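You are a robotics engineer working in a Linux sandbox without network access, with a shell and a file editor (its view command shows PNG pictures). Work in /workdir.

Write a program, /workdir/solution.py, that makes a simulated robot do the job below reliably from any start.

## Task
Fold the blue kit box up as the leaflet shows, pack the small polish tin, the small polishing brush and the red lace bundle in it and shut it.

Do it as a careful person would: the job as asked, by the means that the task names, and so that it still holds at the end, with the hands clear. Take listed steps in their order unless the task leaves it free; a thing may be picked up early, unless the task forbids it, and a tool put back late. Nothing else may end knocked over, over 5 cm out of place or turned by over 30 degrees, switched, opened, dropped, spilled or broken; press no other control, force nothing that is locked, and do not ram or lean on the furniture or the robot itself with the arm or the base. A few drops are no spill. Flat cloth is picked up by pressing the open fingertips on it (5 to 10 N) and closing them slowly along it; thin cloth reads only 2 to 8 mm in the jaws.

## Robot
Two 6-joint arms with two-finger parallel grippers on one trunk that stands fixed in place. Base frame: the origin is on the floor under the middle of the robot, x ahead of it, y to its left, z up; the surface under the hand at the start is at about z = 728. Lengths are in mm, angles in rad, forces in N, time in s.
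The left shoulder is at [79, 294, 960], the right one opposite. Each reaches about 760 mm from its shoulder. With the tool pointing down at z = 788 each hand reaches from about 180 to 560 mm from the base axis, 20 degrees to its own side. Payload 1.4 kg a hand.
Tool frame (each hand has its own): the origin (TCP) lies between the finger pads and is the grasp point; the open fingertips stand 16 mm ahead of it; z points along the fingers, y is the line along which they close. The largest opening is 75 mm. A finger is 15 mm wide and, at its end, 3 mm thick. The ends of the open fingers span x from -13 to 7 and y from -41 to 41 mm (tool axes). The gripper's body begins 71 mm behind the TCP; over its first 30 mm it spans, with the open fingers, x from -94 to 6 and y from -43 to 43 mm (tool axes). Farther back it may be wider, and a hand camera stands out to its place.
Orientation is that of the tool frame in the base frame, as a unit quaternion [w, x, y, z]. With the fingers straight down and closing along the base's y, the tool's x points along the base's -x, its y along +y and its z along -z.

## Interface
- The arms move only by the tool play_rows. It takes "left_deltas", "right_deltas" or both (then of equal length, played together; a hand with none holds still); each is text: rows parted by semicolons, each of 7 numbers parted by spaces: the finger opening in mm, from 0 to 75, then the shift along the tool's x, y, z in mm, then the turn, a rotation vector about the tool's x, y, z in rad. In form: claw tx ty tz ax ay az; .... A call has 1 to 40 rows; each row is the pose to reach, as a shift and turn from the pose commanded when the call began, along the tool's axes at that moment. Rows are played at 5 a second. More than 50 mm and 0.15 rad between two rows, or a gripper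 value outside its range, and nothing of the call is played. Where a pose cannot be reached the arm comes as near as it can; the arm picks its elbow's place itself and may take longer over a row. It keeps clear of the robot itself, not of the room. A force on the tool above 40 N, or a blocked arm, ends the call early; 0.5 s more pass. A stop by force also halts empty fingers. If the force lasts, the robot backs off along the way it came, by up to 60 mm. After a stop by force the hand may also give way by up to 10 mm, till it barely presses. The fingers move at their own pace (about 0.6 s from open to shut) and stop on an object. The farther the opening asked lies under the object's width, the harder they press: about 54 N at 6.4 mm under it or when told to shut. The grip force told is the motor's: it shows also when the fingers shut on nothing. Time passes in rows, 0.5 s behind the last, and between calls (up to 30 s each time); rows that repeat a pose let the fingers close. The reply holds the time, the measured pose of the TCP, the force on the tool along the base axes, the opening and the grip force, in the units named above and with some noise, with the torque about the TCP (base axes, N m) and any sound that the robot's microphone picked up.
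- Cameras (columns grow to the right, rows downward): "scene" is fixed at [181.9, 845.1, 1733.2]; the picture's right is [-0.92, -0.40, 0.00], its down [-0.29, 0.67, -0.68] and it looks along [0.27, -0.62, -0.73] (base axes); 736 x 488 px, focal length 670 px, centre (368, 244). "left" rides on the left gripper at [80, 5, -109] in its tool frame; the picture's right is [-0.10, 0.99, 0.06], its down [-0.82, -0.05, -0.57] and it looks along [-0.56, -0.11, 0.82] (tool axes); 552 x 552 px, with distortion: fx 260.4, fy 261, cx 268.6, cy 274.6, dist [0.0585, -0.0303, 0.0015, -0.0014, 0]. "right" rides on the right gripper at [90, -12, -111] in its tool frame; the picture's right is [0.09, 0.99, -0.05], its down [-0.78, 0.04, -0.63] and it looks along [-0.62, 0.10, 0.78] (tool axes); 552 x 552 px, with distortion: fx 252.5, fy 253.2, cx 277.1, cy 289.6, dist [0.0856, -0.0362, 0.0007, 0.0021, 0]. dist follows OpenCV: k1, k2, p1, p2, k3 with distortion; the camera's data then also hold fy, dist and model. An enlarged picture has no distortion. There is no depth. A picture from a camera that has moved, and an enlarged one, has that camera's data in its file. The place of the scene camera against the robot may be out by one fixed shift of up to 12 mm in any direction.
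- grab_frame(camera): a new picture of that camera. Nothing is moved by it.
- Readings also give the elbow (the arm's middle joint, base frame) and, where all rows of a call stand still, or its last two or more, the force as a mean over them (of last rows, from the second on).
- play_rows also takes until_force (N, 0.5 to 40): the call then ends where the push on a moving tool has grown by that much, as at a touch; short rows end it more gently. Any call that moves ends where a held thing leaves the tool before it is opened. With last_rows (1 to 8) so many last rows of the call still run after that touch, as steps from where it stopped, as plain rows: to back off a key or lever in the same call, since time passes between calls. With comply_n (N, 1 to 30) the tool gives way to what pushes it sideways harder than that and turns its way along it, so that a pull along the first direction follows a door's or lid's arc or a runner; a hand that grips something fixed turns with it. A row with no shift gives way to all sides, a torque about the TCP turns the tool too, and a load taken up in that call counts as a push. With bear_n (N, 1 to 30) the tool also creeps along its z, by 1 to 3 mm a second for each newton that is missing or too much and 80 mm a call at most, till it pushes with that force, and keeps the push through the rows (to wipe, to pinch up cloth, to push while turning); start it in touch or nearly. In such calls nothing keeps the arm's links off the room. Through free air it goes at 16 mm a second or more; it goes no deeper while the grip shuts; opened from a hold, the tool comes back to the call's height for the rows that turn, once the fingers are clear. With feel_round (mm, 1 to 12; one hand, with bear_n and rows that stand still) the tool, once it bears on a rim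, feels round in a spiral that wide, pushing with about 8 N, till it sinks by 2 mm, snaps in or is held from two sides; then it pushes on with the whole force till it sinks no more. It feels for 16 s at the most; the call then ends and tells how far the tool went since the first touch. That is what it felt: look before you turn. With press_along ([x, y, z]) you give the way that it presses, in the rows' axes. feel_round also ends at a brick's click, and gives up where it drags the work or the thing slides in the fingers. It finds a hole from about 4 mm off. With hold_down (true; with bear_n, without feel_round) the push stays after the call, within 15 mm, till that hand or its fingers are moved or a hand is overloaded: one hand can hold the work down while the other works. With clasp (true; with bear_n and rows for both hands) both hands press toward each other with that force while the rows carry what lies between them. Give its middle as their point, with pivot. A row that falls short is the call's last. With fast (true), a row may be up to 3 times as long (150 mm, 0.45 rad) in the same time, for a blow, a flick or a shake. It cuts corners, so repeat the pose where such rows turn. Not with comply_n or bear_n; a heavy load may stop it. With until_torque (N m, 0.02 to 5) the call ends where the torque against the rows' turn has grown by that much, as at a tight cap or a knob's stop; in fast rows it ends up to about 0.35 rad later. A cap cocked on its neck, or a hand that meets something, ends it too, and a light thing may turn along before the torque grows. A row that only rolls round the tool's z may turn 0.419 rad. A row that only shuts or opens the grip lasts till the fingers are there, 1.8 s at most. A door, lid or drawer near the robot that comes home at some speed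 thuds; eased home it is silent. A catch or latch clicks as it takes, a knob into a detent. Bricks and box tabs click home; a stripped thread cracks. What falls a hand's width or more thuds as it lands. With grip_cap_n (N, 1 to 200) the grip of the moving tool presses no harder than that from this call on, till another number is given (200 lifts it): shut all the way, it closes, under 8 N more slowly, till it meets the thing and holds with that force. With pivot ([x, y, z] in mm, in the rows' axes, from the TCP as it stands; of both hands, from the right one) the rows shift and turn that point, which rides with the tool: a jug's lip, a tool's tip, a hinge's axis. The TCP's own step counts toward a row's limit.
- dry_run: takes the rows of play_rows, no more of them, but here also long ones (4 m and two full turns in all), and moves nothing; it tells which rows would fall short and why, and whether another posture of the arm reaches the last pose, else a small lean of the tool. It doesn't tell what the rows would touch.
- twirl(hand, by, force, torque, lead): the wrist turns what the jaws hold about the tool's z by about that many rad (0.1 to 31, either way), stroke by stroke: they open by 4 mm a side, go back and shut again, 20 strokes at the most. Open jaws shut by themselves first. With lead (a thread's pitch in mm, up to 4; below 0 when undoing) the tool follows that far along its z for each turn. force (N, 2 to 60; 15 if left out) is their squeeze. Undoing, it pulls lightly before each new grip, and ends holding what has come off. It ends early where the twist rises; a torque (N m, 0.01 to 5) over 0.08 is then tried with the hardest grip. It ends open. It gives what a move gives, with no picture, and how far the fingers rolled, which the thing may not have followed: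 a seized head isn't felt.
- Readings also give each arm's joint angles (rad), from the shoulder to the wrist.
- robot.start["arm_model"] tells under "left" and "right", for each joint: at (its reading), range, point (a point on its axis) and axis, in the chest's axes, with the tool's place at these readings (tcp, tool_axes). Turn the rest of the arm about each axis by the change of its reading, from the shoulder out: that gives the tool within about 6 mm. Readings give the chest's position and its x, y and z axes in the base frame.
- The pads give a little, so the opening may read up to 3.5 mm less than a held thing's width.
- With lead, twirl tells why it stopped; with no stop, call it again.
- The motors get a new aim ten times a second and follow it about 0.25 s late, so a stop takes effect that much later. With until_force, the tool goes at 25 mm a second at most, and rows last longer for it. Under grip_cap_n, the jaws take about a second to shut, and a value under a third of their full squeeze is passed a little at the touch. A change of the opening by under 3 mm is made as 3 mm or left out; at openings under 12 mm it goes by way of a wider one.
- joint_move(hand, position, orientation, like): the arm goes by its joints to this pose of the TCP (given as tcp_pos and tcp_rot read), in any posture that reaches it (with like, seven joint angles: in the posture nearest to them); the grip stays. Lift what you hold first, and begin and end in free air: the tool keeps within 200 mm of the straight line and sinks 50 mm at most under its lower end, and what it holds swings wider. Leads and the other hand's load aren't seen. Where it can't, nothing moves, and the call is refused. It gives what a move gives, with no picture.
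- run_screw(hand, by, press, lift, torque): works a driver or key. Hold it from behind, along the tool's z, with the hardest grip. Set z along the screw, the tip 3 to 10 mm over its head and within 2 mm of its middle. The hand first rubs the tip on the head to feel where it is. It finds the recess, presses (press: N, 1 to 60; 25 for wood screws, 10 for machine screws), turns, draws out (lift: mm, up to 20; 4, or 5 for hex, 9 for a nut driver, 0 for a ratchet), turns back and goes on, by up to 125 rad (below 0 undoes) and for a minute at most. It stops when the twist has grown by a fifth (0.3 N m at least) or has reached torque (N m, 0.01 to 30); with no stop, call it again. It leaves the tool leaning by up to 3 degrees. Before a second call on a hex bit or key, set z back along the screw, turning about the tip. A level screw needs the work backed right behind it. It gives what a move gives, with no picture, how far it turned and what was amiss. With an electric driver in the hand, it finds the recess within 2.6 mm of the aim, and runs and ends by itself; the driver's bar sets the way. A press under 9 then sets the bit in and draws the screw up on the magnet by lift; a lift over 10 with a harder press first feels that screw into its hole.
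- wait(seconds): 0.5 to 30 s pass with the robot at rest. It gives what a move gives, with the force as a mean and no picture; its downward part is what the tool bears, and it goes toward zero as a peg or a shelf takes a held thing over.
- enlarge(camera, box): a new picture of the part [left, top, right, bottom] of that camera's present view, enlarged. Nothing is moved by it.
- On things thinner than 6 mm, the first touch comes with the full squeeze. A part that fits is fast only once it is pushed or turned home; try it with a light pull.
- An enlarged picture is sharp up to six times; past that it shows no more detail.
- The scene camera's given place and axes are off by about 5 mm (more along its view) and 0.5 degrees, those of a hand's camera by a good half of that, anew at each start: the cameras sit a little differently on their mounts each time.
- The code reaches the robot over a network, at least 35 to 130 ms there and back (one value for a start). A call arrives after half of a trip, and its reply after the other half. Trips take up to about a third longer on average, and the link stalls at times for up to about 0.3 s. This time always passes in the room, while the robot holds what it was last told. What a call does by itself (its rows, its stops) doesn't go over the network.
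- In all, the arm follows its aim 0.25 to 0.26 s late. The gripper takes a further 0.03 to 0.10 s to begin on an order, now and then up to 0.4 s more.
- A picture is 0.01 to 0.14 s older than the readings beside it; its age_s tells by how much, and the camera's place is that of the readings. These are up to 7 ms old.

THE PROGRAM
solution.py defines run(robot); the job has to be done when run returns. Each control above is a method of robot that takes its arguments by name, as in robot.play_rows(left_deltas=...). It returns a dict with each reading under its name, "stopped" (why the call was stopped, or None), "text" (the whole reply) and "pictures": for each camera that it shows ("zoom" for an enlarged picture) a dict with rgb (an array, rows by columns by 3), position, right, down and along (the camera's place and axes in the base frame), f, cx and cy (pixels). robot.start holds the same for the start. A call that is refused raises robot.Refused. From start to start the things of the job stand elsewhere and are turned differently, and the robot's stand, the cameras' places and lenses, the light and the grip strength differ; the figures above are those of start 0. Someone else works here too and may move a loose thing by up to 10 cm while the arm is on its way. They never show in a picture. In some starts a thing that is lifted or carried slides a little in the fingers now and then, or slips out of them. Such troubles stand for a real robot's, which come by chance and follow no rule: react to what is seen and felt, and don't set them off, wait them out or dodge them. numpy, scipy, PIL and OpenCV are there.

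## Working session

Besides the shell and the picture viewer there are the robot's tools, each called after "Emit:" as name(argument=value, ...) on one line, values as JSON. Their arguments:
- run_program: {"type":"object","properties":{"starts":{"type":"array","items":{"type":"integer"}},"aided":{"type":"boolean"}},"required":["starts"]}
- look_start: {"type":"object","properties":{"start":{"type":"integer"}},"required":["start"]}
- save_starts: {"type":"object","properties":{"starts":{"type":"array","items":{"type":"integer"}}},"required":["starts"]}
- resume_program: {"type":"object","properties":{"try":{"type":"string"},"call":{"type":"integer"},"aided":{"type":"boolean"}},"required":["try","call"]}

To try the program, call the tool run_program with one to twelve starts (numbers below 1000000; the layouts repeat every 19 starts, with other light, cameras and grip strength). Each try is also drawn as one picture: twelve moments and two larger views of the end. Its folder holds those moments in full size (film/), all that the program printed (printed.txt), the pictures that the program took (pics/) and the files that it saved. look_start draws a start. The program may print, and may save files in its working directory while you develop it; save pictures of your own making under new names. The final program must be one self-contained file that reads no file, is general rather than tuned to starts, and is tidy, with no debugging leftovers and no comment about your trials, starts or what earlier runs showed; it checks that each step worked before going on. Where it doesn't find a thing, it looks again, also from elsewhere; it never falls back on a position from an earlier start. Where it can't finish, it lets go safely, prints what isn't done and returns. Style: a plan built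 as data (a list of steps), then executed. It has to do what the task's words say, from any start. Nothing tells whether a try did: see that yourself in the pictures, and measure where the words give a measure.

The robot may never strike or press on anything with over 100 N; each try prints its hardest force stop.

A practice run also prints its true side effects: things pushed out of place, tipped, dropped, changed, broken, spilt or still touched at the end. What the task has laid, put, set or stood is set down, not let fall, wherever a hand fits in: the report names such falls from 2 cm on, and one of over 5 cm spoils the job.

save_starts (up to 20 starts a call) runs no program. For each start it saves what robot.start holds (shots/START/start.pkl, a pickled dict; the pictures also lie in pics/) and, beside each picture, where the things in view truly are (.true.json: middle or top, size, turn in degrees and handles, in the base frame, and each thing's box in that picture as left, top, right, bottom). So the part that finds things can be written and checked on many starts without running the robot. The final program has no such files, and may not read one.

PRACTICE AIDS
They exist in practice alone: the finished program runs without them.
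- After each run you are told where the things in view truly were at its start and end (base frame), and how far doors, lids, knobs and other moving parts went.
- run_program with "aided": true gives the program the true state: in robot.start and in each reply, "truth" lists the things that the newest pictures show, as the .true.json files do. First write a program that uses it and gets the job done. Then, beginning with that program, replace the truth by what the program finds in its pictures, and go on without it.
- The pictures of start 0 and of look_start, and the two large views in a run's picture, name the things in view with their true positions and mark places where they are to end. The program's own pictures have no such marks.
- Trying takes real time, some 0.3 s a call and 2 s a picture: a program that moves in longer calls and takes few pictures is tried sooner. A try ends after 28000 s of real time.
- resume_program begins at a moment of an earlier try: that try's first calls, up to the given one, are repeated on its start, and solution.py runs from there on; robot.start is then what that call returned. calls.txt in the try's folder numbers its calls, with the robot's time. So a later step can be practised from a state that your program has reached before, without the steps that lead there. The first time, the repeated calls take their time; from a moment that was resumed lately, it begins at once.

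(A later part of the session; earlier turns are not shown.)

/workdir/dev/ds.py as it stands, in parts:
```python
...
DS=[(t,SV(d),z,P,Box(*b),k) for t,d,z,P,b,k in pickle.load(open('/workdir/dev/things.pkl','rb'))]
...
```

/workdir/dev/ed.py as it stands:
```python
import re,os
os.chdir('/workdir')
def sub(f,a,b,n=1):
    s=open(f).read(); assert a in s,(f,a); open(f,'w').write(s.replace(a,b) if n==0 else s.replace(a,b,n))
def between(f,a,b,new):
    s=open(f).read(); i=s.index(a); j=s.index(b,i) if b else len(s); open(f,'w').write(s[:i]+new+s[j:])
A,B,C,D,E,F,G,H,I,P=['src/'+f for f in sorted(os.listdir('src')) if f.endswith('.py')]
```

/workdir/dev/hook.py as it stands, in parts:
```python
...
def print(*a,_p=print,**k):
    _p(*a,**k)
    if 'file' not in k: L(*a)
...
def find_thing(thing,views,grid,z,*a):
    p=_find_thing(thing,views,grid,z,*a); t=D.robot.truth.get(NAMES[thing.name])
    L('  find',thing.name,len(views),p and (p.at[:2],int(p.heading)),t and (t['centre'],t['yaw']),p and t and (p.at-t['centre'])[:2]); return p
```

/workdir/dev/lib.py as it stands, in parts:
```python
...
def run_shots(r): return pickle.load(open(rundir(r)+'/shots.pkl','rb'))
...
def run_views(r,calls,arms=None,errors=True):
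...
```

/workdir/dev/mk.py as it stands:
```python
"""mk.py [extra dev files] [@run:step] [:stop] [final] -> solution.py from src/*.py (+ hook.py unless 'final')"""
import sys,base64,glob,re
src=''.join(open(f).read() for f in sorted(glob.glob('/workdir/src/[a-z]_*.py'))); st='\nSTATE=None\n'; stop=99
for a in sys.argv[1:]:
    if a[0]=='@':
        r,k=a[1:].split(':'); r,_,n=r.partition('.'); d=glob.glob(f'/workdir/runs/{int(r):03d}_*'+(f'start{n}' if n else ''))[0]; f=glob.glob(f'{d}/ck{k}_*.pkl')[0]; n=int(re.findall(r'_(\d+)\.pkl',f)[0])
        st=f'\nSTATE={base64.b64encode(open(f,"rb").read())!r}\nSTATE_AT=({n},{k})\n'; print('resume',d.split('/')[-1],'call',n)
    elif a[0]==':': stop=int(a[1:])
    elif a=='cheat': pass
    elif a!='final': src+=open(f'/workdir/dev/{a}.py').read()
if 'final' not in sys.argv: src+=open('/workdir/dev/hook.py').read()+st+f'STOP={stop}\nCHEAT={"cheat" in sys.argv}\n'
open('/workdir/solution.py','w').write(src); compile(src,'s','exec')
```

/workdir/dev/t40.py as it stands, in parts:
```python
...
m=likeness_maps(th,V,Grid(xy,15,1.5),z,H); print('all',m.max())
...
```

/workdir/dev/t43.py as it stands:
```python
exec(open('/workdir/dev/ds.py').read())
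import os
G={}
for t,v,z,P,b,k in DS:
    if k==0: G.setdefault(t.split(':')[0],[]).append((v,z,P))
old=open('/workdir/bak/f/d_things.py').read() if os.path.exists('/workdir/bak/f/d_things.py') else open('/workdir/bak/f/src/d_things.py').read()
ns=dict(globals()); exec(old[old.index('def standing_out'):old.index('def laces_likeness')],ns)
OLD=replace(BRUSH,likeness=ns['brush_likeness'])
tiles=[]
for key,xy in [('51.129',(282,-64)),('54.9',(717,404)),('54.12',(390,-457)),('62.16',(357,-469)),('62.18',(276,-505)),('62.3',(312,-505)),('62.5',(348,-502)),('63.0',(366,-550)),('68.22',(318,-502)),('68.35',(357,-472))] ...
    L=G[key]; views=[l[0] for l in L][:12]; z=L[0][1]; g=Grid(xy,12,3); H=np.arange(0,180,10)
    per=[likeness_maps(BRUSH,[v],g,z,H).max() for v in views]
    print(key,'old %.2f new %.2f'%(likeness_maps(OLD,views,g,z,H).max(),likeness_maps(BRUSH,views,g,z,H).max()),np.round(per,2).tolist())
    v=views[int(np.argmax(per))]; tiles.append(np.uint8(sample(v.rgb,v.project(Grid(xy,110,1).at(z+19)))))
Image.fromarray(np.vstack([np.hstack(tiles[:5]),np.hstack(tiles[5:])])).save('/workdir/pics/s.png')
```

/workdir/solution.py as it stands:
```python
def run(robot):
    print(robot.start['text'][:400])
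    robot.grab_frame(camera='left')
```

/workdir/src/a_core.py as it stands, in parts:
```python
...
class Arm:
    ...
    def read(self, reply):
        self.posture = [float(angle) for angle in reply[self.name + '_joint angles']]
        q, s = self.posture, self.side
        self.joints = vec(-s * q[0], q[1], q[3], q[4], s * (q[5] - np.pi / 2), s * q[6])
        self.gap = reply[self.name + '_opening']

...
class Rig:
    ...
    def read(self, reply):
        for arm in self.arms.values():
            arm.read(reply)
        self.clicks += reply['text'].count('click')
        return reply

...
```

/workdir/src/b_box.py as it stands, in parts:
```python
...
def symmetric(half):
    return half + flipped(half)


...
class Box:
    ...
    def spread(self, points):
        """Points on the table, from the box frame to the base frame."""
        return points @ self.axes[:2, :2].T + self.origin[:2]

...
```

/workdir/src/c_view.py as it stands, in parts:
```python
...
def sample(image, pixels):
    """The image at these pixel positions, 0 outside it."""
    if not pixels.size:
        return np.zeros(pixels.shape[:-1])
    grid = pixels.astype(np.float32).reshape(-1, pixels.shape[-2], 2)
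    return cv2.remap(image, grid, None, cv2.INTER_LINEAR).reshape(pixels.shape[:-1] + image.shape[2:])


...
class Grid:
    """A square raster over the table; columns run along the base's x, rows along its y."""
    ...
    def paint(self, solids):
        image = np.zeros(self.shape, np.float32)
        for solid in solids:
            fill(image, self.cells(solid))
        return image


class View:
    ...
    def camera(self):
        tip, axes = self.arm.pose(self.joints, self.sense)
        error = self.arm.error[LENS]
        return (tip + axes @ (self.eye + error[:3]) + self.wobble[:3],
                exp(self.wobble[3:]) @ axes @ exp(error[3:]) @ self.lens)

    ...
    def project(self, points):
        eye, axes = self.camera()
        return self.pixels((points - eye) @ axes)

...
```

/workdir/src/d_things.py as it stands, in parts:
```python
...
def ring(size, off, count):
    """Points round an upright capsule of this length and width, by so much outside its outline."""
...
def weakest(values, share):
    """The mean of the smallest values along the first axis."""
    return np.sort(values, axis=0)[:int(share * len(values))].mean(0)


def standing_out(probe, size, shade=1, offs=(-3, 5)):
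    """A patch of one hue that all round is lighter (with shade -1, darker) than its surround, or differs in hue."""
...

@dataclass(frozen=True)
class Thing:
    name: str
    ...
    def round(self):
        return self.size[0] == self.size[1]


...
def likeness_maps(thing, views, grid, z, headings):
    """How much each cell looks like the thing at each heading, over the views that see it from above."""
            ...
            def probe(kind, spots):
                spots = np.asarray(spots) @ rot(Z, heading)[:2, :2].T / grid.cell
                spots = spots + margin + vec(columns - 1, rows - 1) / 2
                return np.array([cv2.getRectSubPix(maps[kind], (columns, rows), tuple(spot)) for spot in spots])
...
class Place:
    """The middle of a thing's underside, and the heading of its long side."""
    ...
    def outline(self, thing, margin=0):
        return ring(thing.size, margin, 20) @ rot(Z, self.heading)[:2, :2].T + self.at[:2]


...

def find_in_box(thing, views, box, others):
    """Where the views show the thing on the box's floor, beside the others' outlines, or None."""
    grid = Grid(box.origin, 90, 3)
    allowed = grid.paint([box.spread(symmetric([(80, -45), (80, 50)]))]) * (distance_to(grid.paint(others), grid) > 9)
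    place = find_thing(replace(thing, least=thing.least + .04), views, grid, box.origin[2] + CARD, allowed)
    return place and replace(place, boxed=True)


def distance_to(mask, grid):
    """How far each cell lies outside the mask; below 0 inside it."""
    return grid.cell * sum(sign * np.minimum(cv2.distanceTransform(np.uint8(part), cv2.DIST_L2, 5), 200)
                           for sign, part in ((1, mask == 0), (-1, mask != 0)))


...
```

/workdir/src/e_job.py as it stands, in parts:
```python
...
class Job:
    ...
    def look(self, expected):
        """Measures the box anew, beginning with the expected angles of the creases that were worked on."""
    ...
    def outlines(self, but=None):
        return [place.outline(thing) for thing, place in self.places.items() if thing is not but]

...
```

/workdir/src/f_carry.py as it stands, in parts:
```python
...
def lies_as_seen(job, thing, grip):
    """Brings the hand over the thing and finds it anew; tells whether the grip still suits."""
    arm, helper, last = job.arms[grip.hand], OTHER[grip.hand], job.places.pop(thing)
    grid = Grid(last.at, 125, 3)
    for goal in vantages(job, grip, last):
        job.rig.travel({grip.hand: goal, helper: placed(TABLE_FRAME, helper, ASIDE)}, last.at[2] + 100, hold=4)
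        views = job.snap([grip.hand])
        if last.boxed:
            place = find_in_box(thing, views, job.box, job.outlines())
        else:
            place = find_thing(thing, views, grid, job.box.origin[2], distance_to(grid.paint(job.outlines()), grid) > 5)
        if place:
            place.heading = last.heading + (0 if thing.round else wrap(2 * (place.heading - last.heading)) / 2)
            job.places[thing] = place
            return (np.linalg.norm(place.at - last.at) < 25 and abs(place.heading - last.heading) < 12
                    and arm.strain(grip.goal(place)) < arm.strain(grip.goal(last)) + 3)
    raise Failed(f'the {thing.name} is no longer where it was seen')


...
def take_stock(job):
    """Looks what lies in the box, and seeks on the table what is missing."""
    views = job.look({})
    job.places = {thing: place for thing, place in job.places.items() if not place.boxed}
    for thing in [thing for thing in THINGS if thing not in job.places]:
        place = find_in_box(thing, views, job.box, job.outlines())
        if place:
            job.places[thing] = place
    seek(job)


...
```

```bash
cd /workdir/dev; cat > t44.py <<'EOF'
exec(open('/workdir/dev/ds.py').read())
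G={}
for t,v,z,P,b,k in DS:
    if k==0: G.setdefault(t.split(':')[0],[]).append((v,z,P))
def dark(v,xy,z):
    g=Grid(xy,15,3); H=np.arange(0,180,10); m=likeness_maps(BRUSH,[v],g,z,H)
    if m.max()<.08: return ''
    k,*c=np.unravel_index(m.argmax(),m.shape); p=Place(vec(*g.xy[tuple(c)],z),H[k])
    L=lambda off: np.log(sample(v.rgb,v.project(np.c_[p.outline(BRUSH,off),np.full(20,z+19)])[None])[0]+6)
    a,b=L(-7),L(10); wood=np.log(np.median(v.rgb[(abs(v.tint)<.15)&(v.free>0)],axis=0)+6); card=np.log(np.median(v.rgb[(v.tint>.8)&(v.free>0)],axis=0)+6)
    return '[%.2f d %.2f wk %.2f wood %.2f card %.2f]'%(m.max(),(b-a).mean(0)[1],weakest((b-a)[:,1],.5),wood[1]-a.mean(0)[1],card[1]-a.mean(0)[1])
for key,xy in [('54.9',(717,404)),('54.12',(390,-457)),('62.16',(357,-469)),('62.18',(276,-505)),('62.3',(312,-505)),('62.5',(348,-502)),('63.0',(366,-550)),('68.22',(318,-502)),('68.35',(357,-472))]:
    L=G[key]; views=[l[0] for l in L][:12]; z=L[0][1]
    print(key,*[dark(v,xy,z) for v in views])
S=run_shots('83'); calls=[n for n in S if 19<=n<=60]
arms,V=run_views('83',calls); xy=vec(529.8,210.3); z=V[-1].box.origin[2]
for v in V:
    s=dark(v,xy,z)
    if s: print(v.n,s)
EOF
python3 t44.py 2>&1 | grep -v Warn
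```

```text
54.9       [0.14 d 0.90 wk 0.59 wood 1.40 card 1.17]     
54.12  [0.26 d -0.07 wk -0.23 wood -0.02 card -0.30]  [0.23 d -0.06 wk -0.19 wood 0.06 card -0.32]  [0.27 d -0.21 wk -0.35 wood -0.25 card -1.94]  [0.27 d -0.49 wk -0.86 wood -0.33 card -1.12]    
62.16    [0.29 d -0.12 wk -0.21 wood -0.06 card -0.49]  [0.28 d -0.43 wk -0.61 wood -0.41 card -0.93]  [0.26 d -0.69 wk -1.15 wood -0.41 card -0.11]    
62.18    [0.28 d -0.31 wk -0.50 wood -0.22 card -0.56]        
62.3    [0.27 d -0.29 wk -0.36 wood -0.26 card -0.61]  [0.22 d -0.79 wk -1.07 wood -0.71 card -0.32]      
62.5    [0.29 d -0.41 wk -0.47 wood -0.33 card -0.46]        
63.0    [0.22 d -0.20 wk -0.29 wood -0.07 card -0.37]        
68.22    [0.27 d -0.28 wk -0.41 wood -0.23 card -0.61]  [0.25 d -0.70 wk -1.01 wood -0.65 card -0.42]      
68.35  [0.25 d -0.32 wk -0.51 wood -0.11 card -0.40]  [0.29 d -0.23 wk -0.30 wood -0.19 card -0.40]  [0.17 d -0.53 wk -0.66 wood -0.56 card -0.16]      
20 [0.29 d 0.78 wk 0.52 wood 1.11 card 0.76]
26 [0.38 d 0.63 wk 0.57 wood 0.72 card 0.35]
29 [0.21 d 0.57 wk 0.44 wood 0.70 card 0.47]
32 [0.25 d 0.52 wk 0.29 wood 0.74 card 0.35]
35 [0.21 d 0.61 wk 0.44 wood 0.79 card 0.37]
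36 [0.19 d 0.32 wk -0.06 wood 1.00 card 0.47]
45 [0.21 d 0.40 wk 0.12 wood 0.85 card 0.38]
47 [0.43 d 0.56 wk 0.45 wood 0.71 card 0.30]
50 [0.20 d 0.43 wk 0.08 wood 0.68 card 0.26]
56 [0.25 d 0.50 wk 0.21 wood 0.65 card 0.30]
59 [0.43 d 0.63 wk 0.53 wood 0.71 card 0.28]
```

```bash
cd /workdir; cat > /tmp/e.py <<'EOF'
exec(open('/workdir/dev/ed.py').read())
between(D,"    light, tint = (probe(kind, ring(size, -7, 24))","def laces_likeness",'''    light, tint = (probe(kind, ring(size, -7, 24)) for kind in ('light', 'tint'))
    darker = (probe('light', ring(size, 10, 24)) - light).mean(0)
    on_back = standing_out(probe, size, -1, (-7, 6)) - light.std(0) / 2 - 2 * np.maximum(abs(tint.mean(0) - .4) - .2, 0)
    return np.max([whole, on_side, np.minimum(on_back - .1, darker)], axis=0)


''')
EOF
python3 /tmp/e.py; awk 'length>120{print FILENAME": "FNR}' src/*.py; cd dev; python3 t43.py; cd ..; python3 dev/mk.py
```

```text
51.129 old 0.15 new 0.15 [0.0, 0.0, 0.0, 0.0, 0.0, 0.28, 0.0, 0.0]
54.9 old -0.13 new 0.10 [0.0, 0.0, 0.0, 0.0, 0.0, 0.0, 0.12, 0.0, 0.0, 0.0, 0.0, 0.0]
54.12 old -0.14 new -0.02 [0.0, 0.01, 0.0, 0.11, 0.0, -0.01, 0.0, 0.0, 0.0, 0.0, 0.0, 0.0]
62.16 old -0.10 new -0.05 [0.0, 0.0, 0.0, 0.06, 0.0, -0.01, 0.0, 0.02, 0.0, 0.0, 0.0, 0.0]
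62.18 old -0.07 new -0.01 [0.0, 0.0, 0.0, -0.02, 0.0, 0.0, 0.0, 0.0, 0.0, 0.0, 0.0, 0.0]
62.3 old -0.18 new -0.17 [0.0, 0.0, 0.0, -0.02, 0.0, -0.17, 0.0, 0.0, 0.0, 0.0, 0.0, 0.0]
62.5 old 0.10 new 0.10 [0.0, 0.0, 0.0, 0.12, 0.0, 0.0, 0.0, 0.0, 0.0, 0.0, 0.0, 0.0]
63.0 old -0.08 new -0.03 [0.0, 0.0, 0.0, -0.04, 0.0, 0.0, 0.0, 0.0, 0.0, 0.0, 0.0, 0.0]
68.22 old -0.16 new -0.13 [0.0, 0.0, 0.0, 0.01, 0.0, -0.13, 0.0, 0.0, 0.0, 0.0, 0.0, 0.0]
68.35 old -0.01 new -0.01 [0.0, 0.02, 0.0, -0.01, 0.0, 0.01, 0.0, 0.0, 0.0, 0.0, 0.0, 0.0]
```

Emit:
resume_program(try="079_start305", call=22, aided=true)

```text
start 305: the program ran to its end; ended at 1901 s after 765 calls; force stops 0; side effects: none; picture: runs/089_start305/film.png
truly, at the start (base frame, mm): blue kit box middle [324.0, 42.0, 725.0], turned -97.0 degrees; small polish tin middle [360.0, 237.0, 733.0], turned -152.0 degrees; blue kit box inside top [326.0, 41.0, 726.0], turned -97.0 degrees; small polishing brush middle [595.0, 180.0, 734.0], turned -62.0 degrees; red lace bundle middle [331.0, -351.0, 732.0], turned 87.0 degrees; blue kit box left side middle [338.0, 160.0, 725.0], turned to 0.0 degrees (shut 90.0, open 0.0); blue kit box left back ear middle [426.0, 150.0, 725.0], turned to 0.0 degrees (shut 90.0, open 0.0); blue kit box left front ear middle [246.0, 170.0, 725.0], turned to -0.0 degrees (shut 90.0, open 0.0); blue kit box right side middle [310.0, -77.0, 725.0], turned to 0.0 degrees (shut 90.0, open 0.0); blue kit box right back ear middle [398.0, -87.0, 725.0], turned to 0.0 degrees (shut 90.0, open 0.0); blue kit box right front ear middle [219.0, -66.0, 725.0], turned to -0.0 degrees (shut 90.0, open 0.0); blue kit box back wall middle [413.0, 31.0, 725.0], turned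 to -0.0 degrees (shut 90.0, open 0.0); blue kit box front wall middle [235.0, 52.0, 725.0], turned to -0.0 degrees (shut 90.0, open 0.0); blue kit box left lid wing middle [511.0, 129.0, 725.0], turned to 0.0 degrees (shut 90.0, open 0.0); blue kit box wall top middle [210.0, 55.0, 725.0], turned to -0.0 degrees (shut 90.0, open 0.0); blue kit box right lid wing middle [486.0, -87.0, 725.0], turned to 0.0 degrees (shut 90.0, open 0.0)
truly, at the end (base frame, mm): blue kit box middle [370.0, 11.0, 725.0], turned -90.0 degrees; small polish tin middle [376.0, 9.0, 736.0], turned 97.0 degrees; blue kit box inside top [371.0, 11.0, 726.0], turned -90.0 degrees; small polishing brush middle [373.0, 60.0, 737.0], turned 0.0 degrees; red lace bundle middle [331.0, -351.0, 732.0], turned 87.0 degrees; blue kit box left side middle [369.0, 108.0, 747.0], turned to 89.4 degrees (shut 90.0, open 0.0); blue kit box right side middle [370.0, -86.0, 747.0], turned to 90.4 degrees (shut 90.0, open 0.0); blue kit box left front ear middle [306.0, 79.0, 747.0], turned to 89.6 degrees (shut 90.0, open 0.0); blue kit box left back ear middle [433.0, 82.0, 747.0], turned to 89.3 degrees (shut 90.0, open 0.0); blue kit box right back ear middle [433.0, -60.0, 747.0], turned to 89.5 degrees (shut 90.0, open 0.0); blue kit box right lid wing middle [509.0, -78.0, 808.0], turned to 99.6 degrees (shut 90.0, open 0.0); blue kit box wall top middle [306.0, 11.0, 770.0], turned to 91.0 degrees (shut 90.0, open 0.0); blue kit box left lid wing middle [508.0, 101.0, 808.0], turned to 100.1 degrees (shut 90.0, open 0.0); blue kit box inner wall middle [310.0, 11.0, 747.0], turned to 88.1 degrees (shut 90.0, open 0.0); blue kit box front wall middle [303.0, 11.0, 747.0], turned to 89.3 degrees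 (shut 90.0, open 0.0); blue kit box back wall middle [453.0, 11.0, 739.0], turned to 40.4 degrees (shut 90.0, open 0.0)
truly, parts that move: blue kit box left side turns from 90 (shut) to 0 (open) degrees: 0 at the start, 0 to 89.4 on the way, 89.4 at the end; blue kit box left back ear turns from 90 (shut) to 0 (open) degrees: 0 at the start, 0 to 89.3 on the way, 89.3 at the end; blue kit box left front ear turns from 90 (shut) to 0 (open) degrees: -0 at the start, -0 to 89.6 on the way, 89.6 at the end; blue kit box right side turns from 90 (shut) to 0 (open) degrees: 0 at the start, 0 to 90.4 on the way, 90.4 at the end; blue kit box right back ear turns from 90 (shut) to 0 (open) degrees: 0 at the start, 0 to 89.5 on the way, 89.5 at the end; blue kit box right front ear turns from 90 (shut) to 0 (open) degrees: -0 at the start, -0 to 89.6 on the way, 89.6 at the end; blue kit box back wall turns from 90 (shut) to 0 (open) degrees: -0 at the start, -0 to 40.4 on the way, 40.4 at the end; blue kit box front wall turns from 90 (shut) to 0 (open) degrees: -0 at the start, -0 to 89.3 on the way, 89.3 at the end
pack the polishing brush: not seen: polishing brush
pack the polishing brush: not seen: polishing brush
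pack the polishing brush: not seen: polishing brush
pack the polishing brush: not seen: polishing brush
pack the polishing brush: not seen: polishing brush
pack the polishing brush: not seen: polishing brush
Not done: pack the polishing brush; pack the lace bundle; shut the lid; take the hands clear
```

```bash
cd /workdir/dev; cat t40.py; cat lg.sh; python3 -c "
exec(open('lib.py').read())
S=run_shots('89')
print([(n,s[0][0],s[5]) for n,s in S.items() if s[5]>=21][:40])"
```

```text
"""t40.py run thing first last : crops round the true place in each view + likeness"""
exec(open('/workdir/dev/lib.py').read())
r=sys.argv[1]; th=[t for t in THINGS if sys.argv[2] in t.name][0]; S=run_shots(r)
calls=[n for n in S if int(sys.argv[3])<=n<=int(sys.argv[4])]
arms,V=run_views(r,calls); T=V[-1].T; b=V[-1].box; t=[T[k] for k in T if th.name in k][0]; tb=T['blue kit box']
xy=vec(*t['centre'][:2])+b.origin[:2]-tb['centre'][:2]; z=b.origin[2]; ims=[]; print(xy,t['yaw'])
H=t['yaw']+np.arange(-10,11,10)
for v in V:
    g=Grid(xy,80,.8); m=likeness_maps(th,[v],gg:=Grid(xy,15,1.5),z,H); eye=v.camera()[0]; st=(eye[2]-z)/np.linalg.norm(eye-vec(*xy,z))
    k,*c=np.unravel_index(m.argmax(),m.shape); print(v.n,v.arm.name,'steep %.2f'%st,'max %.2f'%m.max(),gg.xy[tuple(c)]-xy)
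    px=v.project(g.at(z+th.size[2]-3))
    if sample(v.free,px).mean()>.2:
        im=np.uint8(np.clip(sample(v.rgb,px)*1.3*(.5+.5*sample(v.free,px)[...,None]),0,255)).copy(); cv2.putText(im,'%d %.2f %.2f'%(v.n,st,m.max()),(2,14),0,.5,(255,255,0)); ims.append(im)
m=likeness_maps(th,V,Grid(xy,15,1.5),z,H); print('all',m.max())
ims+=[ims[0]*0]*(-len(ims)%5)
Image.fromarray(np.vstack([np.hstack(ims[i:i+5]) for i in range(0,len(ims),5)])).save('/workdir/pics/s.png')
#!/bin/bash
# lg.sh run [from [to]] : summary or detailed log of steps
r=${1%%.*}; n=; [[ $1 == *.* ]] && n=start${1##*.}
f=$(ls -d /workdir/runs/$(printf %03d $r)_*$n | head -1)/log.txt
if [ -z "$2" ]; then echo "== $f"; awk '/^##/{s=$2; next} /fit [0-9]/{ if ($0 ~ /\([+-](1[7-9]|[2-9][0-9])/) print s, $0; next} /fit end/{e=$0; next} /^    [0-9]/{ if ($0 ~ /!!/) {match($0,/!!.*/); print s, $1, $2, substr($0,RSTART)}; next} {print s, $0}' $f | cut -c1-200
else awk -v a=$2 -v b=${3:-$2} '/^##/{s=$2+0} s>=a&&s<=b&&!/fit end/' $f | cut -c1-190; fi
[(397, 'l', 21), (398, 'r', 21), (400, 'l', 21), (401, 'r', 21), (403, 'r', 21), (417, 'l', 21), (418, 'r', 21), (420, 'l', 21), (421, 'r', 21), (423, 'l', 22), (424, 'r', 22), (426, 'l', 22), (427, 'r', 22), (429, 'l', 22), (443, 'l', 22), (444, 'r', 22), (446, 'l', 22), (447, 'r', 22), (449, 'l', 22), (450, 'r', 22), (452, 'l', 22), (453, 'r', 22), (455, 'l', 22), (456, 'r', 22), (458, 'l', 22), (459, 'r', 22), (461, 'l', 22), (462, 'r', 22), (464, 'l', 22), (465, 'r', 22), (467, 'l', 22), (468, 'r', 22), (470, 'l', 22), (471, 'r', 22), (473, 'l', 22), (474, 'r', 22), (476, 'l', 22), (477, 'r', 22), (479, 'l', 22), (480, 'r', 22)]
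```

```bash
cd /workdir/dev; python3 t40.py 89 brush 443 453
```

```text
[370.3  56.8] 0.0
443 left steep 0.70 max -0.09 [ 4.5 12. ]
444 right steep 0.58 max 0.00 [ -7.5 -15. ]
446 left steep 0.86 max 0.32 [-1.5  4.5]
447 right steep 0.73 max -0.04 [-4.5 -7.5]
449 left steep 0.97 max 0.24 [-1.5  4.5]
450 right steep 0.88 max 0.35 [-1.5 -3. ]
452 left steep 0.71 max 0.02 [-1.5  4.5]
453 right steep 0.62 max -0.07 [ -6.  -10.5]
all 0.030164345532367756
```

View /workdir/pics/s.png

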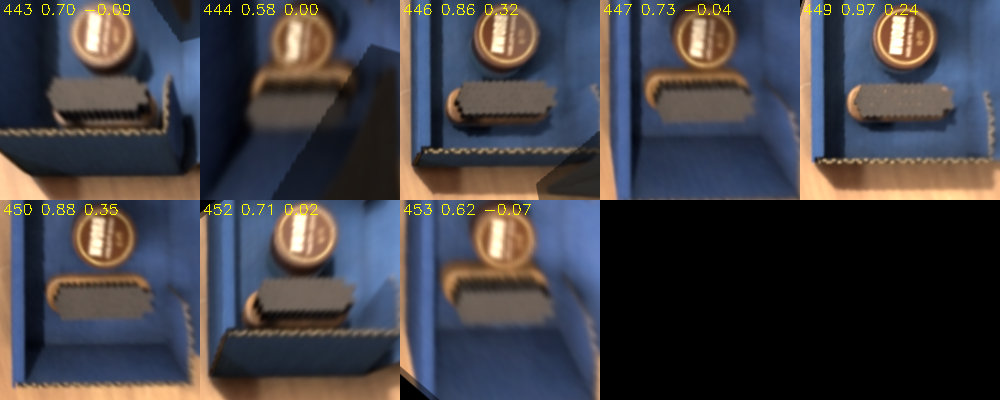

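```bash
cd /workdir; cat > /tmp/e.py <<'EOF'
exec(open('/workdir/dev/ed.py').read())
between(D,"def brush_likeness","def laces_likeness",'''def bristles_likeness(probe, size):
    """An even grey patch that is darker than the wood round it, or lies on the card."""
    light, tint = (probe(kind, ring(size, -7, 24)) for kind in ('light', 'tint'))
    light_beside, tint_beside = (probe(kind, ring(size, 10, 24)).mean(0) for kind in ('light', 'tint'))
    flaws = light.std(0) / 2 + 2 * np.maximum(np.abs(tint.mean(0) - .4) - .2, 0)
    return np.minimum(standing_out(probe, size, -1, (-7, 6)) - flaws - .1,
                      np.maximum(light_beside - light.mean(0), tint_beside - .55))


def brush_likeness(probe, size):
    """A wooden back; or, if the brush has toppled, a strip of it beside the dark bristles, or these alone."""
    whole, strip = (standing_out(probe, part) - np.maximum(weakest(probe('tint', ring(part, -5, 12)), .6), 0)
                    for part in (size, (size[0], 14)))
    one, middle, other = (probe('light', [(x, y) for x in range(-30, 31, 12)]) for y in (-11, 0, 11))
    beside_dark = np.maximum(weakest(middle - one, .5), weakest(middle - other, .5)) - .3
    return np.max([whole, np.minimum(strip, beside_dark), bristles_likeness(probe, size)], axis=0)


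''')
EOF
python3 /tmp/e.py; awk 'length>120{print FILENAME": "FNR}' src/*.py; cd dev; python3 t40.py 89 brush 443 453; cat > t45.py <<'EOF'
exec(open('/workdir/dev/lib.py').read())
S=run_shots('89'); calls=[n for n in S if n>=443]
arms,V=run_views('89',calls)
i=0
for i in range(len(V)-3):
    if abs(np.linalg.norm(V[i].camera()[0]-V[0].camera()[0]))<12 and V[i].arm.name=='left':
        vs=V[i:i+4]; b=V[min(i+4,len(V)-1)].box; g=Grid(b.origin,90,3); m=likeness_maps(BRUSH,vs,g,b.origin[2]+CARD,np.arange(0,180,10))
        print(V[i].n,'%.2f'%m.max(),find_in_box(BRUSH,vs,b,[]))
EOF
python3 t45.py
```

```text
[370.3  56.8] 0.0
443 left steep 0.70 max -0.09 [ 4.5 12. ]
444 right steep 0.58 max 0.00 [ -7.5 -15. ]
446 left steep 0.86 max 0.32 [-1.5  4.5]
447 right steep 0.73 max -0.04 [-4.5 -7.5]
449 left steep 0.97 max 0.27 [ 3.  -1.5]
450 right steep 0.88 max 0.35 [-1.5 -3. ]
452 left steep 0.71 max 0.02 [-1.5  4.5]
453 right steep 0.62 max -0.07 [ -6.  -10.5]
all 0.03173750899183334
443 0.02 None
545 0.01 None
551 0.02 None
599 0.03 None
605 0.02 None
653 0.03 None
659 0.01 None
707 0.02 None
713 0.01 None
761 0.02 None
```

```bash
cd /workdir/dev; cat > t45.py <<'EOF'
exec(open('/workdir/dev/lib.py').read())
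S=run_shots('89'); calls=[n for n in S if 443<=n<=447 or 545<=n<=556]
arms,V=run_views('89',calls)
arms2,V0=run_views('89',[417,418,420,421])
def mk(i,o,sh=.6,sh2=.4):
    def f(probe,size):
        tint=probe('tint',ring(size,i,24))
        return np.minimum(weakest(probe('tint',ring(size,o,24)),sh),.9)-.55+2*weakest(np.minimum(.15-np.abs(tint-.38),0),sh2)
    return replace(BRUSH,likeness=f)
for name,th in [('cur',replace(BRUSH,likeness=bristles_likeness))]+[(a,mk(*a)) for a in [(-7,10),(-10,10),(-10,14),(-12,14),(-10,10,.9,.6)]]:
    s=''
    for vs in (V[:4],V[4:8],V[8:12],V0):
        b=V[-1].box; g=Grid(b.origin,90,3); m=likeness_maps(th,vs,g,b.origin[2]+CARD,np.arange(0,180,10))*g.paint([b.spread(symmetric([(80,-45),(80,50)]))]); k,*c=np.unravel_index(m.argmax(),m.shape)
        s+=' | %.2f %s %d'%(m.max(),g.xy[tuple(c)],k*10)
    print(name,s)
b=V[-1].box
for v in V[:4]:
    print(v.n,np.round(sample(v.tint,v.project(np.array([(371,y,b.origin[2]+22) for y in range(28,92,4)]))[None])[0],2).tolist())
    print(v.n,np.round(sample(v.tint,v.project(np.array([(x,57,b.origin[2]+22) for x in range(317,428,6)]))[None])[0],2).tolist())
EOF
python3 t45.py | sed 's/\(\.[0-9][0-9]\)[0-9]*/\1/g'
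```

```text
cur  | -0.00 [277.4 -82.3] 0 | -0.00 [277.4 -82.3] 0 | -0.00 [277.4 -82.3] 0 | -0.00 [277.4 -82.3] 0
(-7, 10)  | 0.06 [373.4  58.7] 0 | 0.05 [373.4  58.7] 0 | 0.04 [373.4  58.7] 0 | -0.00 [277.4 -82.3] 0
(-10, 10)  | 0.14 [373.4  64.7] 0 | 0.12 [373.4  64.7] 0 | 0.11 [373.4  61.7] 0 | -0.00 [277.4 -82.3] 0
(-10, 14)  | 0.11 [373.4  64.7] 0 | 0.10 [373.4  61.7] 0 | 0.09 [373.4  61.7] 0 | -0.00 [277.4 -82.3] 0
(-12, 14)  | 0.15 [373.4  64.7] 0 | 0.13 [373.4  64.7] 0 | 0.13 [373.4  64.7] 0 | -0.00 [277.4 -82.3] 0
(-10, 10, 0.9, 0.6)  | 0.21 [373.4  64.7] 0 | 0.19 [370.4  61.7] 0 | 0.19 [373.4  61.7] 0 | -0.00 [277.4 -82.3] 0
443 [0.10, 0.14, 0.10, 0.37, 0.37, 0.31, 0.31, 0.31, 0.31, 0.33, 0.34, 0.23, 0.23, -0.02, 0.12, 0.62]
443 [1.11, 1.03, 0.63, 0.31, 0.31, 0.30, 0.31, 0.30, 0.31, 0.31, 0.31, 0.31, 0.30, 0.31, 0.31, 0.33, 0.54, 0.93, 0.30]
444 [-0.03, 0.00, -0.05, -0.03, 0.15, 0.28, 0.31, 0.31, 0.31, 0.31, 0.34, 0.43, 0.58, 0.80, 0.92, 0.93]
444 [1.13, 1.00, 0.46, 0.31, 0.33, 0.31, 0.31, 0.31, 0.31, 0.31, 0.31, 0.31, 0.31, 0.31, 0.33, 0.38, 0.77, 0.89, 0.73]
446 [-0.0, -0.05, 0.40, 0.75, 0.38, 0.31, 0.31, 0.33, 0.31, 0.31, 0.34, 0.01, 0.11, 0.93, 1.0, 0.94]
446 [0.94, 0.95, 0.10, 0.18, 0.33, 0.33, 0.33, 0.31, 0.33, 0.33, 0.31, 0.31, 0.31, 0.31, 0.33, 0.33, 0.81, 1.00, 0.99]
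447 [-0.12, -0.25, -0.07, 0.03, 0.31, 0.34, 0.34, 0.34, 0.34, 0.34, 0.37, 0.68, 0.91, 0.89, 0.93, 0.95]
447 [1.12, 0.94, 0.25, 0.23, 0.34, 0.34, 0.34, 0.33, 0.34, 0.34, 0.34, 0.34, 0.34, 0.34, 0.34, 0.40, 0.81, 0.95, 1.0]
```

```bash
cd /workdir; cat > /tmp/e.py <<'EOF'
exec(open('/workdir/dev/ed.py').read())
between(D,"def bristles_likeness","def brush_likeness",'''def bristles_likeness(probe, size):
    """An even grey patch that is darker than the wood round it."""
    light, tint = (probe(kind, ring(size, -7, 24)) for kind in ('light', 'tint'))
    darker = (probe('light', ring(size, 10, 24)) - light).mean(0)
    flaws = light.std(0) / 2 + 2 * np.maximum(np.abs(tint.mean(0) - .4) - .2, 0)
    return np.minimum(standing_out(probe, size, -1, (-7, 6)) - flaws - .1, darker)


''')
sub(D,'''@dataclass(frozen=True)
class Thing''','''def patch_likeness(probe, size):
    """Anything of this size that hides the card."""
    return (probe('tint', ring(size, 10, 24)).clip(.3, 1).mean(0)
            + weakest(-probe('tint', ring(size, -9, 24)).clip(.3, 1), .6))


@dataclass(frozen=True)
class Thing''')
between(D,"def find_in_box","def distance_to",'''def find_in_box(thing, views, box, others, last):
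    """Where the thing lies on the box's floor, beside the others; close to its last place, its shape is enough."""
    grid, z = Grid(box.origin, 90, 3), box.origin[2] + CARD
    allowed = grid.paint([box.spread(symmetric([(80, -45), (80, 50)]))]) * (distance_to(grid.paint(others), grid) > 9)
    place = find_thing(replace(thing, least=thing.least + .04), views, grid, z, allowed)
    if last and not place:
        near = np.linalg.norm(grid.xy - last.at[:2], axis=-1) < 16
        place = find_thing(replace(thing, likeness=patch_likeness, least=.22), views, grid, z, allowed * near)
    return place and replace(place, boxed=True)


''')
sub(F,"find_in_box(thing, views, job.box, job.outlines())\n        else","find_in_box(thing, views, job.box, job.outlines(), last)\n        else")
sub(F,'''    views = job.look({})
    job.places = {thing: place for thing, place in job.places.items() if not place.boxed}
''','''    views, last = job.look({}), job.places
    job.places = {thing: place for thing, place in last.items() if not place.boxed}
''')
sub(F,"find_in_box(thing, views, job.box, job.outlines())\n        if place","find_in_box(thing, views, job.box, job.outlines(), last.get(thing))\n        if place")
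EOF
python3 /tmp/e.py; awk 'length>120{print FILENAME": "FNR}' src/*.py; grep -n find_in_box src/*.py dev/hook.py; cd dev; cat > t45.py <<'EOF'
exec(open('/workdir/dev/lib.py').read())
import os
for r in sys.argv[1:]:
    S=run_shots(r); N=[n for n in S if 21<=S[n][5]<=23]
    quads=[(n,n+1,n+3,n+4) for n in N if all(m in S for m in (n+1,n+3,n+4)) and n-2 not in S and S[n][0]=='left'][:4]
    for q in quads:
        arms,V=run_views(r,q); b=V[-1].box; T=V[-1].T; tb=T['blue kit box']; z=b.origin[2]+CARD; s=''
        for th in THINGS:
            t=[T[k] for k in T if th.name in k][0]; d=vec(*t['centre'][:2])-tb['centre'][:2]; inside=np.linalg.norm(d)<90
            spots=[b.origin[:2]+d] if inside else [b.spread(vec(x,4)) for x in {th.column,-th.column}]
            for xy in spots:
                m=likeness_maps(replace(th,likeness=patch_likeness),V,g:=Grid(xy,18,3),z,np.arange(0,180,180 if th.round else 10)); k,*c=np.unravel_index(m.argmax(),m.shape)
                s+=' | %s %s %.2f'%(th.name.split()[-1],'IN' if inside else '--',m.max())+(' %s'%(g.xy[tuple(c)]-xy) if inside else '')
        print(r,q[0],s)
EOF
ls ../runs | tail -25 | tr '\n' ' '; python3 t45.py 89 80.304 80.306 80.307
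```

```text
src/d_things.py:149:def find_in_box(thing, views, box, others, last):
src/f_carry.py:84:            place = find_in_box(thing, views, job.box, job.outlines(), last)
src/f_carry.py:177:        place = find_in_box(thing, views, job.box, job.outlines(), last.get(thing))
078_start224 078_start227 078_start243 079_start304 079_start305 079_start306 079_start307 079_start308 079_start309 079_start310 079_start311 079_start312 079_start313 079_start314 079_start315 080_start304 080_start305 080_start306 080_start307 081_start307 082_start305 083_start305 087_start305 088_start305 089_start305 89 417  | bundle -- -0.02 | bundle -- -0.00 | brush -- -0.03 | brush -- -0.00 | tin -- 0.65
89 443  | bundle -- 0.48 | bundle -- -0.01 | brush IN 0.47 [0. 6.] | tin IN 0.55 [ 0. -3.]
89 491  | bundle -- 0.46 | bundle -- 0.05 | brush IN 0.46 [-3.  3.] | tin IN 0.55 [ 0. -3.]
89 545  | bundle -- 0.47 | bundle -- 0.00 | brush IN 0.47 [0. 6.] | tin IN 0.55 [ 0. -3.]
80.304 421  | bundle -- 0.05 | bundle -- 0.02 | brush -- 0.02 | brush -- 0.01 | tin IN 0.65 [0. 0.]
80.304 447  | bundle -- 0.06 | bundle -- 0.50 | brush IN 0.56 [-3. -3.] | tin IN 0.60 [0. 3.]
80.304 473  | bundle IN 0.52 [-3.  3.] | brush IN 0.54 [ 0. -3.] | tin IN 0.47 [0. 3.]
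80.306 421  | bundle -- -0.01 | bundle -- 0.02 | brush -- -0.02 | brush -- 0.00 | tin IN 0.65 [-3.  0.]
80.306 447  | bundle -- -0.02 | bundle -- 0.51 | brush IN 0.58 [-3. -3.] | tin IN 0.62 [0. 3.]
80.306 473  | bundle IN 0.58 [-3. -3.] | brush IN 0.59 [-3. -3.] | tin IN 0.55 [0. 3.]
80.307 490  | bundle -- 0.03 | bundle -- 0.02 | brush -- -0.01 | brush -- 0.01 | tin IN 0.65 [0. 0.]
80.307 516  | bundle -- 0.04 | bundle -- 0.53 | brush IN 0.57 [-3. -3.] | tin IN 0.58 [0. 3.]
80.307 542  | bundle IN 0.61 [-3.  0.] | brush IN 0.57 [-3. -3.] | tin IN 0.51 [0. 3.]
```

```bash
cd /workdir; ls runs/079_start306 runs/080_start306 | head -60; for d in runs/078_* runs/080_*; do echo $d $(tail -3 $d/log.txt | cut -c1-250); done
```

```text
runs/079_start306:
calls.txt
film
film.png
pics
printed.txt
solution.py

runs/080_start306:
calls.txt
ck10_226.pkl
ck11_240.pkl
ck12_240.pkl
ck13_256.pkl
ck14_272.pkl
ck15_286.pkl
ck16_318.pkl
ck17_331.pkl
ck18_345.pkl
ck19_363.pkl
ck1_18.pkl
ck20_382.pkl
ck21_399.pkl
ck22_425.pkl
ck23_451.pkl
ck24_477.pkl
ck25_529.pkl
ck26_530.pkl
ck2_29.pkl
ck3_29.pkl
ck4_40.pkl
ck5_89.pkl
ck6_110.pkl
ck7_152.pkl
ck8_194.pkl
ck9_210.pkl
film
film.png
log.txt
looks.pkl
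pics
printed.txt
shots.pkl
solution.py
runs/078_start209 fit end [387. 1. 728.] -91.0 err [0.5 8.3 2.4] 1.5 fw=89 wt=89 iw=90 bw=87 l=94 f=86 rs=89 rfe=90 rbe=89 rw=96 ls=90 lfe=90 lbe=89 lw=99 The box is folded, packed and shut. ## end t=1277 calls 540
runs/078_start211 fit end [396. 9. 734.] -90.0 err [-6.4 2.8 0. ] 0.0 fw=89 wt=89 iw=90 bw=87 l=94 f=86 rs=90 rfe=90 rbe=89 rw=99(+4) ls=90 lfe=90 lbe=89 lw=94(-5) The box is folded, packed and shut. ## end t=1238 calls 509
runs/078_start212 fit end [341. 17. 722.] -89.0 err [-2.1 -6.5 8.6] -0.9 fw=89 wt=89 iw=90 bw=87 l=93 f=86 rs=90 rfe=90 rbe=89(-4) rw=96(+5) ls=89 lfe=90 lbe=89 lw=94 The box is folded, packed and shut. ## end t=1362 calls 601
runs/078_start221 fit end [387. 10. 730.] -89.4 err [-0.6 -0.7 1.9] -0.7 fw=89 wt=86(+3) iw=93(-3) bw=87 l=94 f=86 rs=90 rfe=90 rbe=90 rw=93(+11) ls=89 lfe=90 lbe=89 lw=98 The box is folded, packed and shut. ## end t=1285 calls 572
runs/078_start222 fit end [386. 16. 726.] -90.0 err [-8.1 -6.9 4.7] -0.8 fw=89 wt=89 iw=90 bw=87 l=94 f=86 rs=90 rfe=90 rbe=90 rw=94(+5) ls=89 lfe=90 lbe=90(-3) lw=96(-5) The box is folded, packed and shut. ## end t=1291 calls 544
runs/078_start224 fit end [404. 11. 738.] -90.0 err [-14.5 -3.2 -4.3] -0.6 fw=89 wt=88 iw=91 bw=87 l=94 f=85 rs=90 rfe=90 rbe=89 rw=94(+4) ls=90 lfe=90 lbe=89 lw=99(+3) The box is folded, packed and shut. ## end t=1188 calls 496
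runs/078_start227 fit end [397. 5. 731.] -92.0 err [-7.9 6. 2.7] 1.1 fw=89 wt=89 iw=90 bw=87 l=94 f=86 rs=90 rfe=90 rbe=89 rw=96(+4) ls=90 lfe=90 lbe=89 lw=99(-4) The box is folded, packed and shut. ## end t=1409 calls 564
runs/078_start243 fit end [405. 12. 738.] -88.0 err [-14.3 -3.8 -4.3] -1.1 fw=89 wt=89 iw=90 bw=87 l=95 f=84 rs=90 rfe=90 rbe=89 rw=99(+7) ls=90 lfe=90 lbe=89 lw=99 The box is folded, packed and shut. ## end t=1337 calls 548
runs/080_start304 fit end [390. 1. 728.] -91.0 err [-0.6 8.4 2.9] 1.0 fw=89 wt=89 iw=90 bw=87 l=94 f=86 rs=90 rfe=90 rbe=89 rw=97(+4) ls=89 lfe=90 lbe=89 lw=99 The box is folded, packed and shut. ## end t=1288 calls 529
runs/080_start305 fit end [366. 11. 723.] -90.0 err [-2.1 -3.7 4.5] -0.6 fw=89 wt=89 iw=90 bw=87 l=94 f=85 rs=90 rfe=90 rbe=89(+3) rw=92(+4) ls=90 lfe=90 lbe=89 lw=99 The box is folded, packed and shut. ## end t=1191 calls 525
runs/080_start306 fit end [395. 11. 734.] -90.0 err [-6.3 -1.2 2.4] -0.0 fw=89 wt=89 iw=90 bw=87 l=91 f=88 rs=89 rfe=90 rbe=89 rw=88(+8) ls=90 lfe=90 lbe=89(-3) lw=100 The box is folded, packed and shut. ## end t=1318 calls 530
runs/080_start307 fit end [343. 20. 722.] -90.0 err [-2. -9.3 7.1] -1.6 fw=89 wt=90 iw=90 bw=87 l=94 f=86 rs=89 rfe=90 rbe=89(-6) rw=96(+4) ls=90 lfe=90 lbe=89 lw=99 The box is folded, packed and shut. ## end t=1335 calls 597
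```

```bash
cd /workdir; python3 dev/mk.py @89.305:22; head -5 runs/089_start305/calls.txt; ls runs/089_start305 | grep ck22
```

```text
resume 089_start305 call 421
1 3.0 s play_rows
2 3.1 s grab_frame
3 3.2 s grab_frame
4 6.8 s play_rows
5 6.9 s grab_frame
ck22_421.pkl
```

Emit:
resume_program(try="089_start305", call=443, aided=true)

```text
start 305: the program ran to its end; ended at 1255 s after 103 calls; force stops 0; side effects: none; picture: runs/090_start305/film.png
truly, at the start (base frame, mm): blue kit box middle [324.0, 42.0, 725.0], turned -97.0 degrees; small polish tin middle [360.0, 237.0, 733.0], turned -152.0 degrees; blue kit box inside top [326.0, 41.0, 726.0], turned -97.0 degrees; small polishing brush middle [595.0, 180.0, 734.0], turned -62.0 degrees; red lace bundle middle [331.0, -351.0, 732.0], turned 87.0 degrees; blue kit box left side middle [338.0, 160.0, 725.0], turned to 0.0 degrees (shut 90.0, open 0.0); blue kit box left back ear middle [426.0, 150.0, 725.0], turned to 0.0 degrees (shut 90.0, open 0.0); blue kit box left front ear middle [246.0, 170.0, 725.0], turned to -0.0 degrees (shut 90.0, open 0.0); blue kit box right side middle [310.0, -77.0, 725.0], turned to 0.0 degrees (shut 90.0, open 0.0); blue kit box right back ear middle [398.0, -87.0, 725.0], turned to 0.0 degrees (shut 90.0, open 0.0); blue kit box right front ear middle [219.0, -66.0, 725.0], turned to -0.0 degrees (shut 90.0, open 0.0); blue kit box back wall middle [413.0, 31.0, 725.0], turned to -0.0 degrees (shut 90.0, open 0.0); blue kit box front wall middle [235.0, 52.0, 725.0], turned to -0.0 degrees (shut 90.0, open 0.0); blue kit box left lid wing middle [511.0, 129.0, 725.0], turned to 0.0 degrees (shut 90.0, open 0.0); blue kit box wall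 top middle [210.0, 55.0, 725.0], turned to -0.0 degrees (shut 90.0, open 0.0); blue kit box right lid wing middle [486.0, -87.0, 725.0], turned to 0.0 degrees (shut 90.0, open 0.0)
truly, at the end (base frame, mm): blue kit box middle [370.0, 10.0, 725.0], turned -90.0 degrees; blue kit box inside top [372.0, 10.0, 726.0], turned -90.0 degrees; shaped foam pad middle [258.0, -422.0, 728.0], turned -41.0 degrees; blue kit box left side middle [371.0, 107.0, 747.0], turned to 89.6 degrees (shut 90.0, open 0.0); small white sole middle [287.0, -551.0, 728.0], turned -14.0 degrees; blue kit box left lid wing middle [375.0, 99.0, 751.0], turned to 99.5 degrees (shut 90.0, open 0.0); blue kit box right side middle [370.0, -86.0, 747.0], turned to 90.3 degrees (shut 90.0, open 0.0); blue kit box left front ear middle [307.0, 78.0, 747.0], turned to 89.6 degrees (shut 90.0, open 0.0); blue kit box right lid wing middle [375.0, -79.0, 751.0], turned to 99.5 degrees (shut 90.0, open 0.0); red lock pin middle [97.0, -496.0, 732.0], turned -92.0 degrees; blue kit box wall top middle [307.0, 10.0, 770.0], turned to 89.3 degrees (shut 90.0, open 0.0); blue kit box lid middle [377.0, 10.0, 767.0], turned to 94.8 degrees (shut 90.0, open 0.0); blue kit box front wall middle [303.0, 10.0, 747.0], turned to 89.3 degrees (shut 90.0, open 0.0); blue kit box lid flap middle [315.0, 10.0, 747.0], turned to 84.8 degrees (shut 90.0, open 0.0); blue kit box back wall middle [438.0, 10.0, 747.0], turned to 87.4 degrees (shut 90.0, open 0.0)
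truly, parts that move: blue kit box left side turns from 90 (shut) to 0 (open) degrees: 0 at the start, 0 to 89.6 on the way, 89.6 at the end; blue kit box left back ear turns from 90 (shut) to 0 (open) degrees: 0 at the start, 0 to 90.1 on the way, 89.4 at the end; blue kit box left front ear turns from 90 (shut) to 0 (open) degrees: -0 at the start, -0 to 89.6 on the way, 89.6 at the end; blue kit box right side turns from 90 (shut) to 0 (open) degrees: 0 at the start, 0 to 90.4 on the way, 90.3 at the end; blue kit box right back ear turns from 90 (shut) to 0 (open) degrees: 0 at the start, 0 to 89.5 on the way, 89.4 at the end; blue kit box right front ear turns from 90 (shut) to 0 (open) degrees: -0 at the start, -0 to 89.6 on the way, 89.6 at the end; blue kit box back wall turns from 90 (shut) to 0 (open) degrees: -0 at the start, -0 to 90.6 on the way, 87.4 at the end; blue kit box front wall turns from 90 (shut) to 0 (open) degrees: -0 at the start, -0 to 90 on the way, 89.3 at the end
The box is folded, packed and shut.
```

```bash
cd /workdir; sed -n '419,423p;440,446p' runs/089_start305/calls.txt; wc -l runs/089_start305/calls.txt
```

```text
419 1005.9 s grab_frame
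420 1006.0 s grab_frame
421 1010.8 s play_rows
422 1010.9 s grab_frame
423 1011.0 s grab_frame
440 1045.2 s grab_frame
441 1050.0 s play_rows
442 1050.1 s grab_frame
443 1050.2 s grab_frame
444 1056.6 s play_rows
445 1056.7 s grab_frame
446 1056.8 s grab_frame
787 runs/089_start305/calls.txt
```

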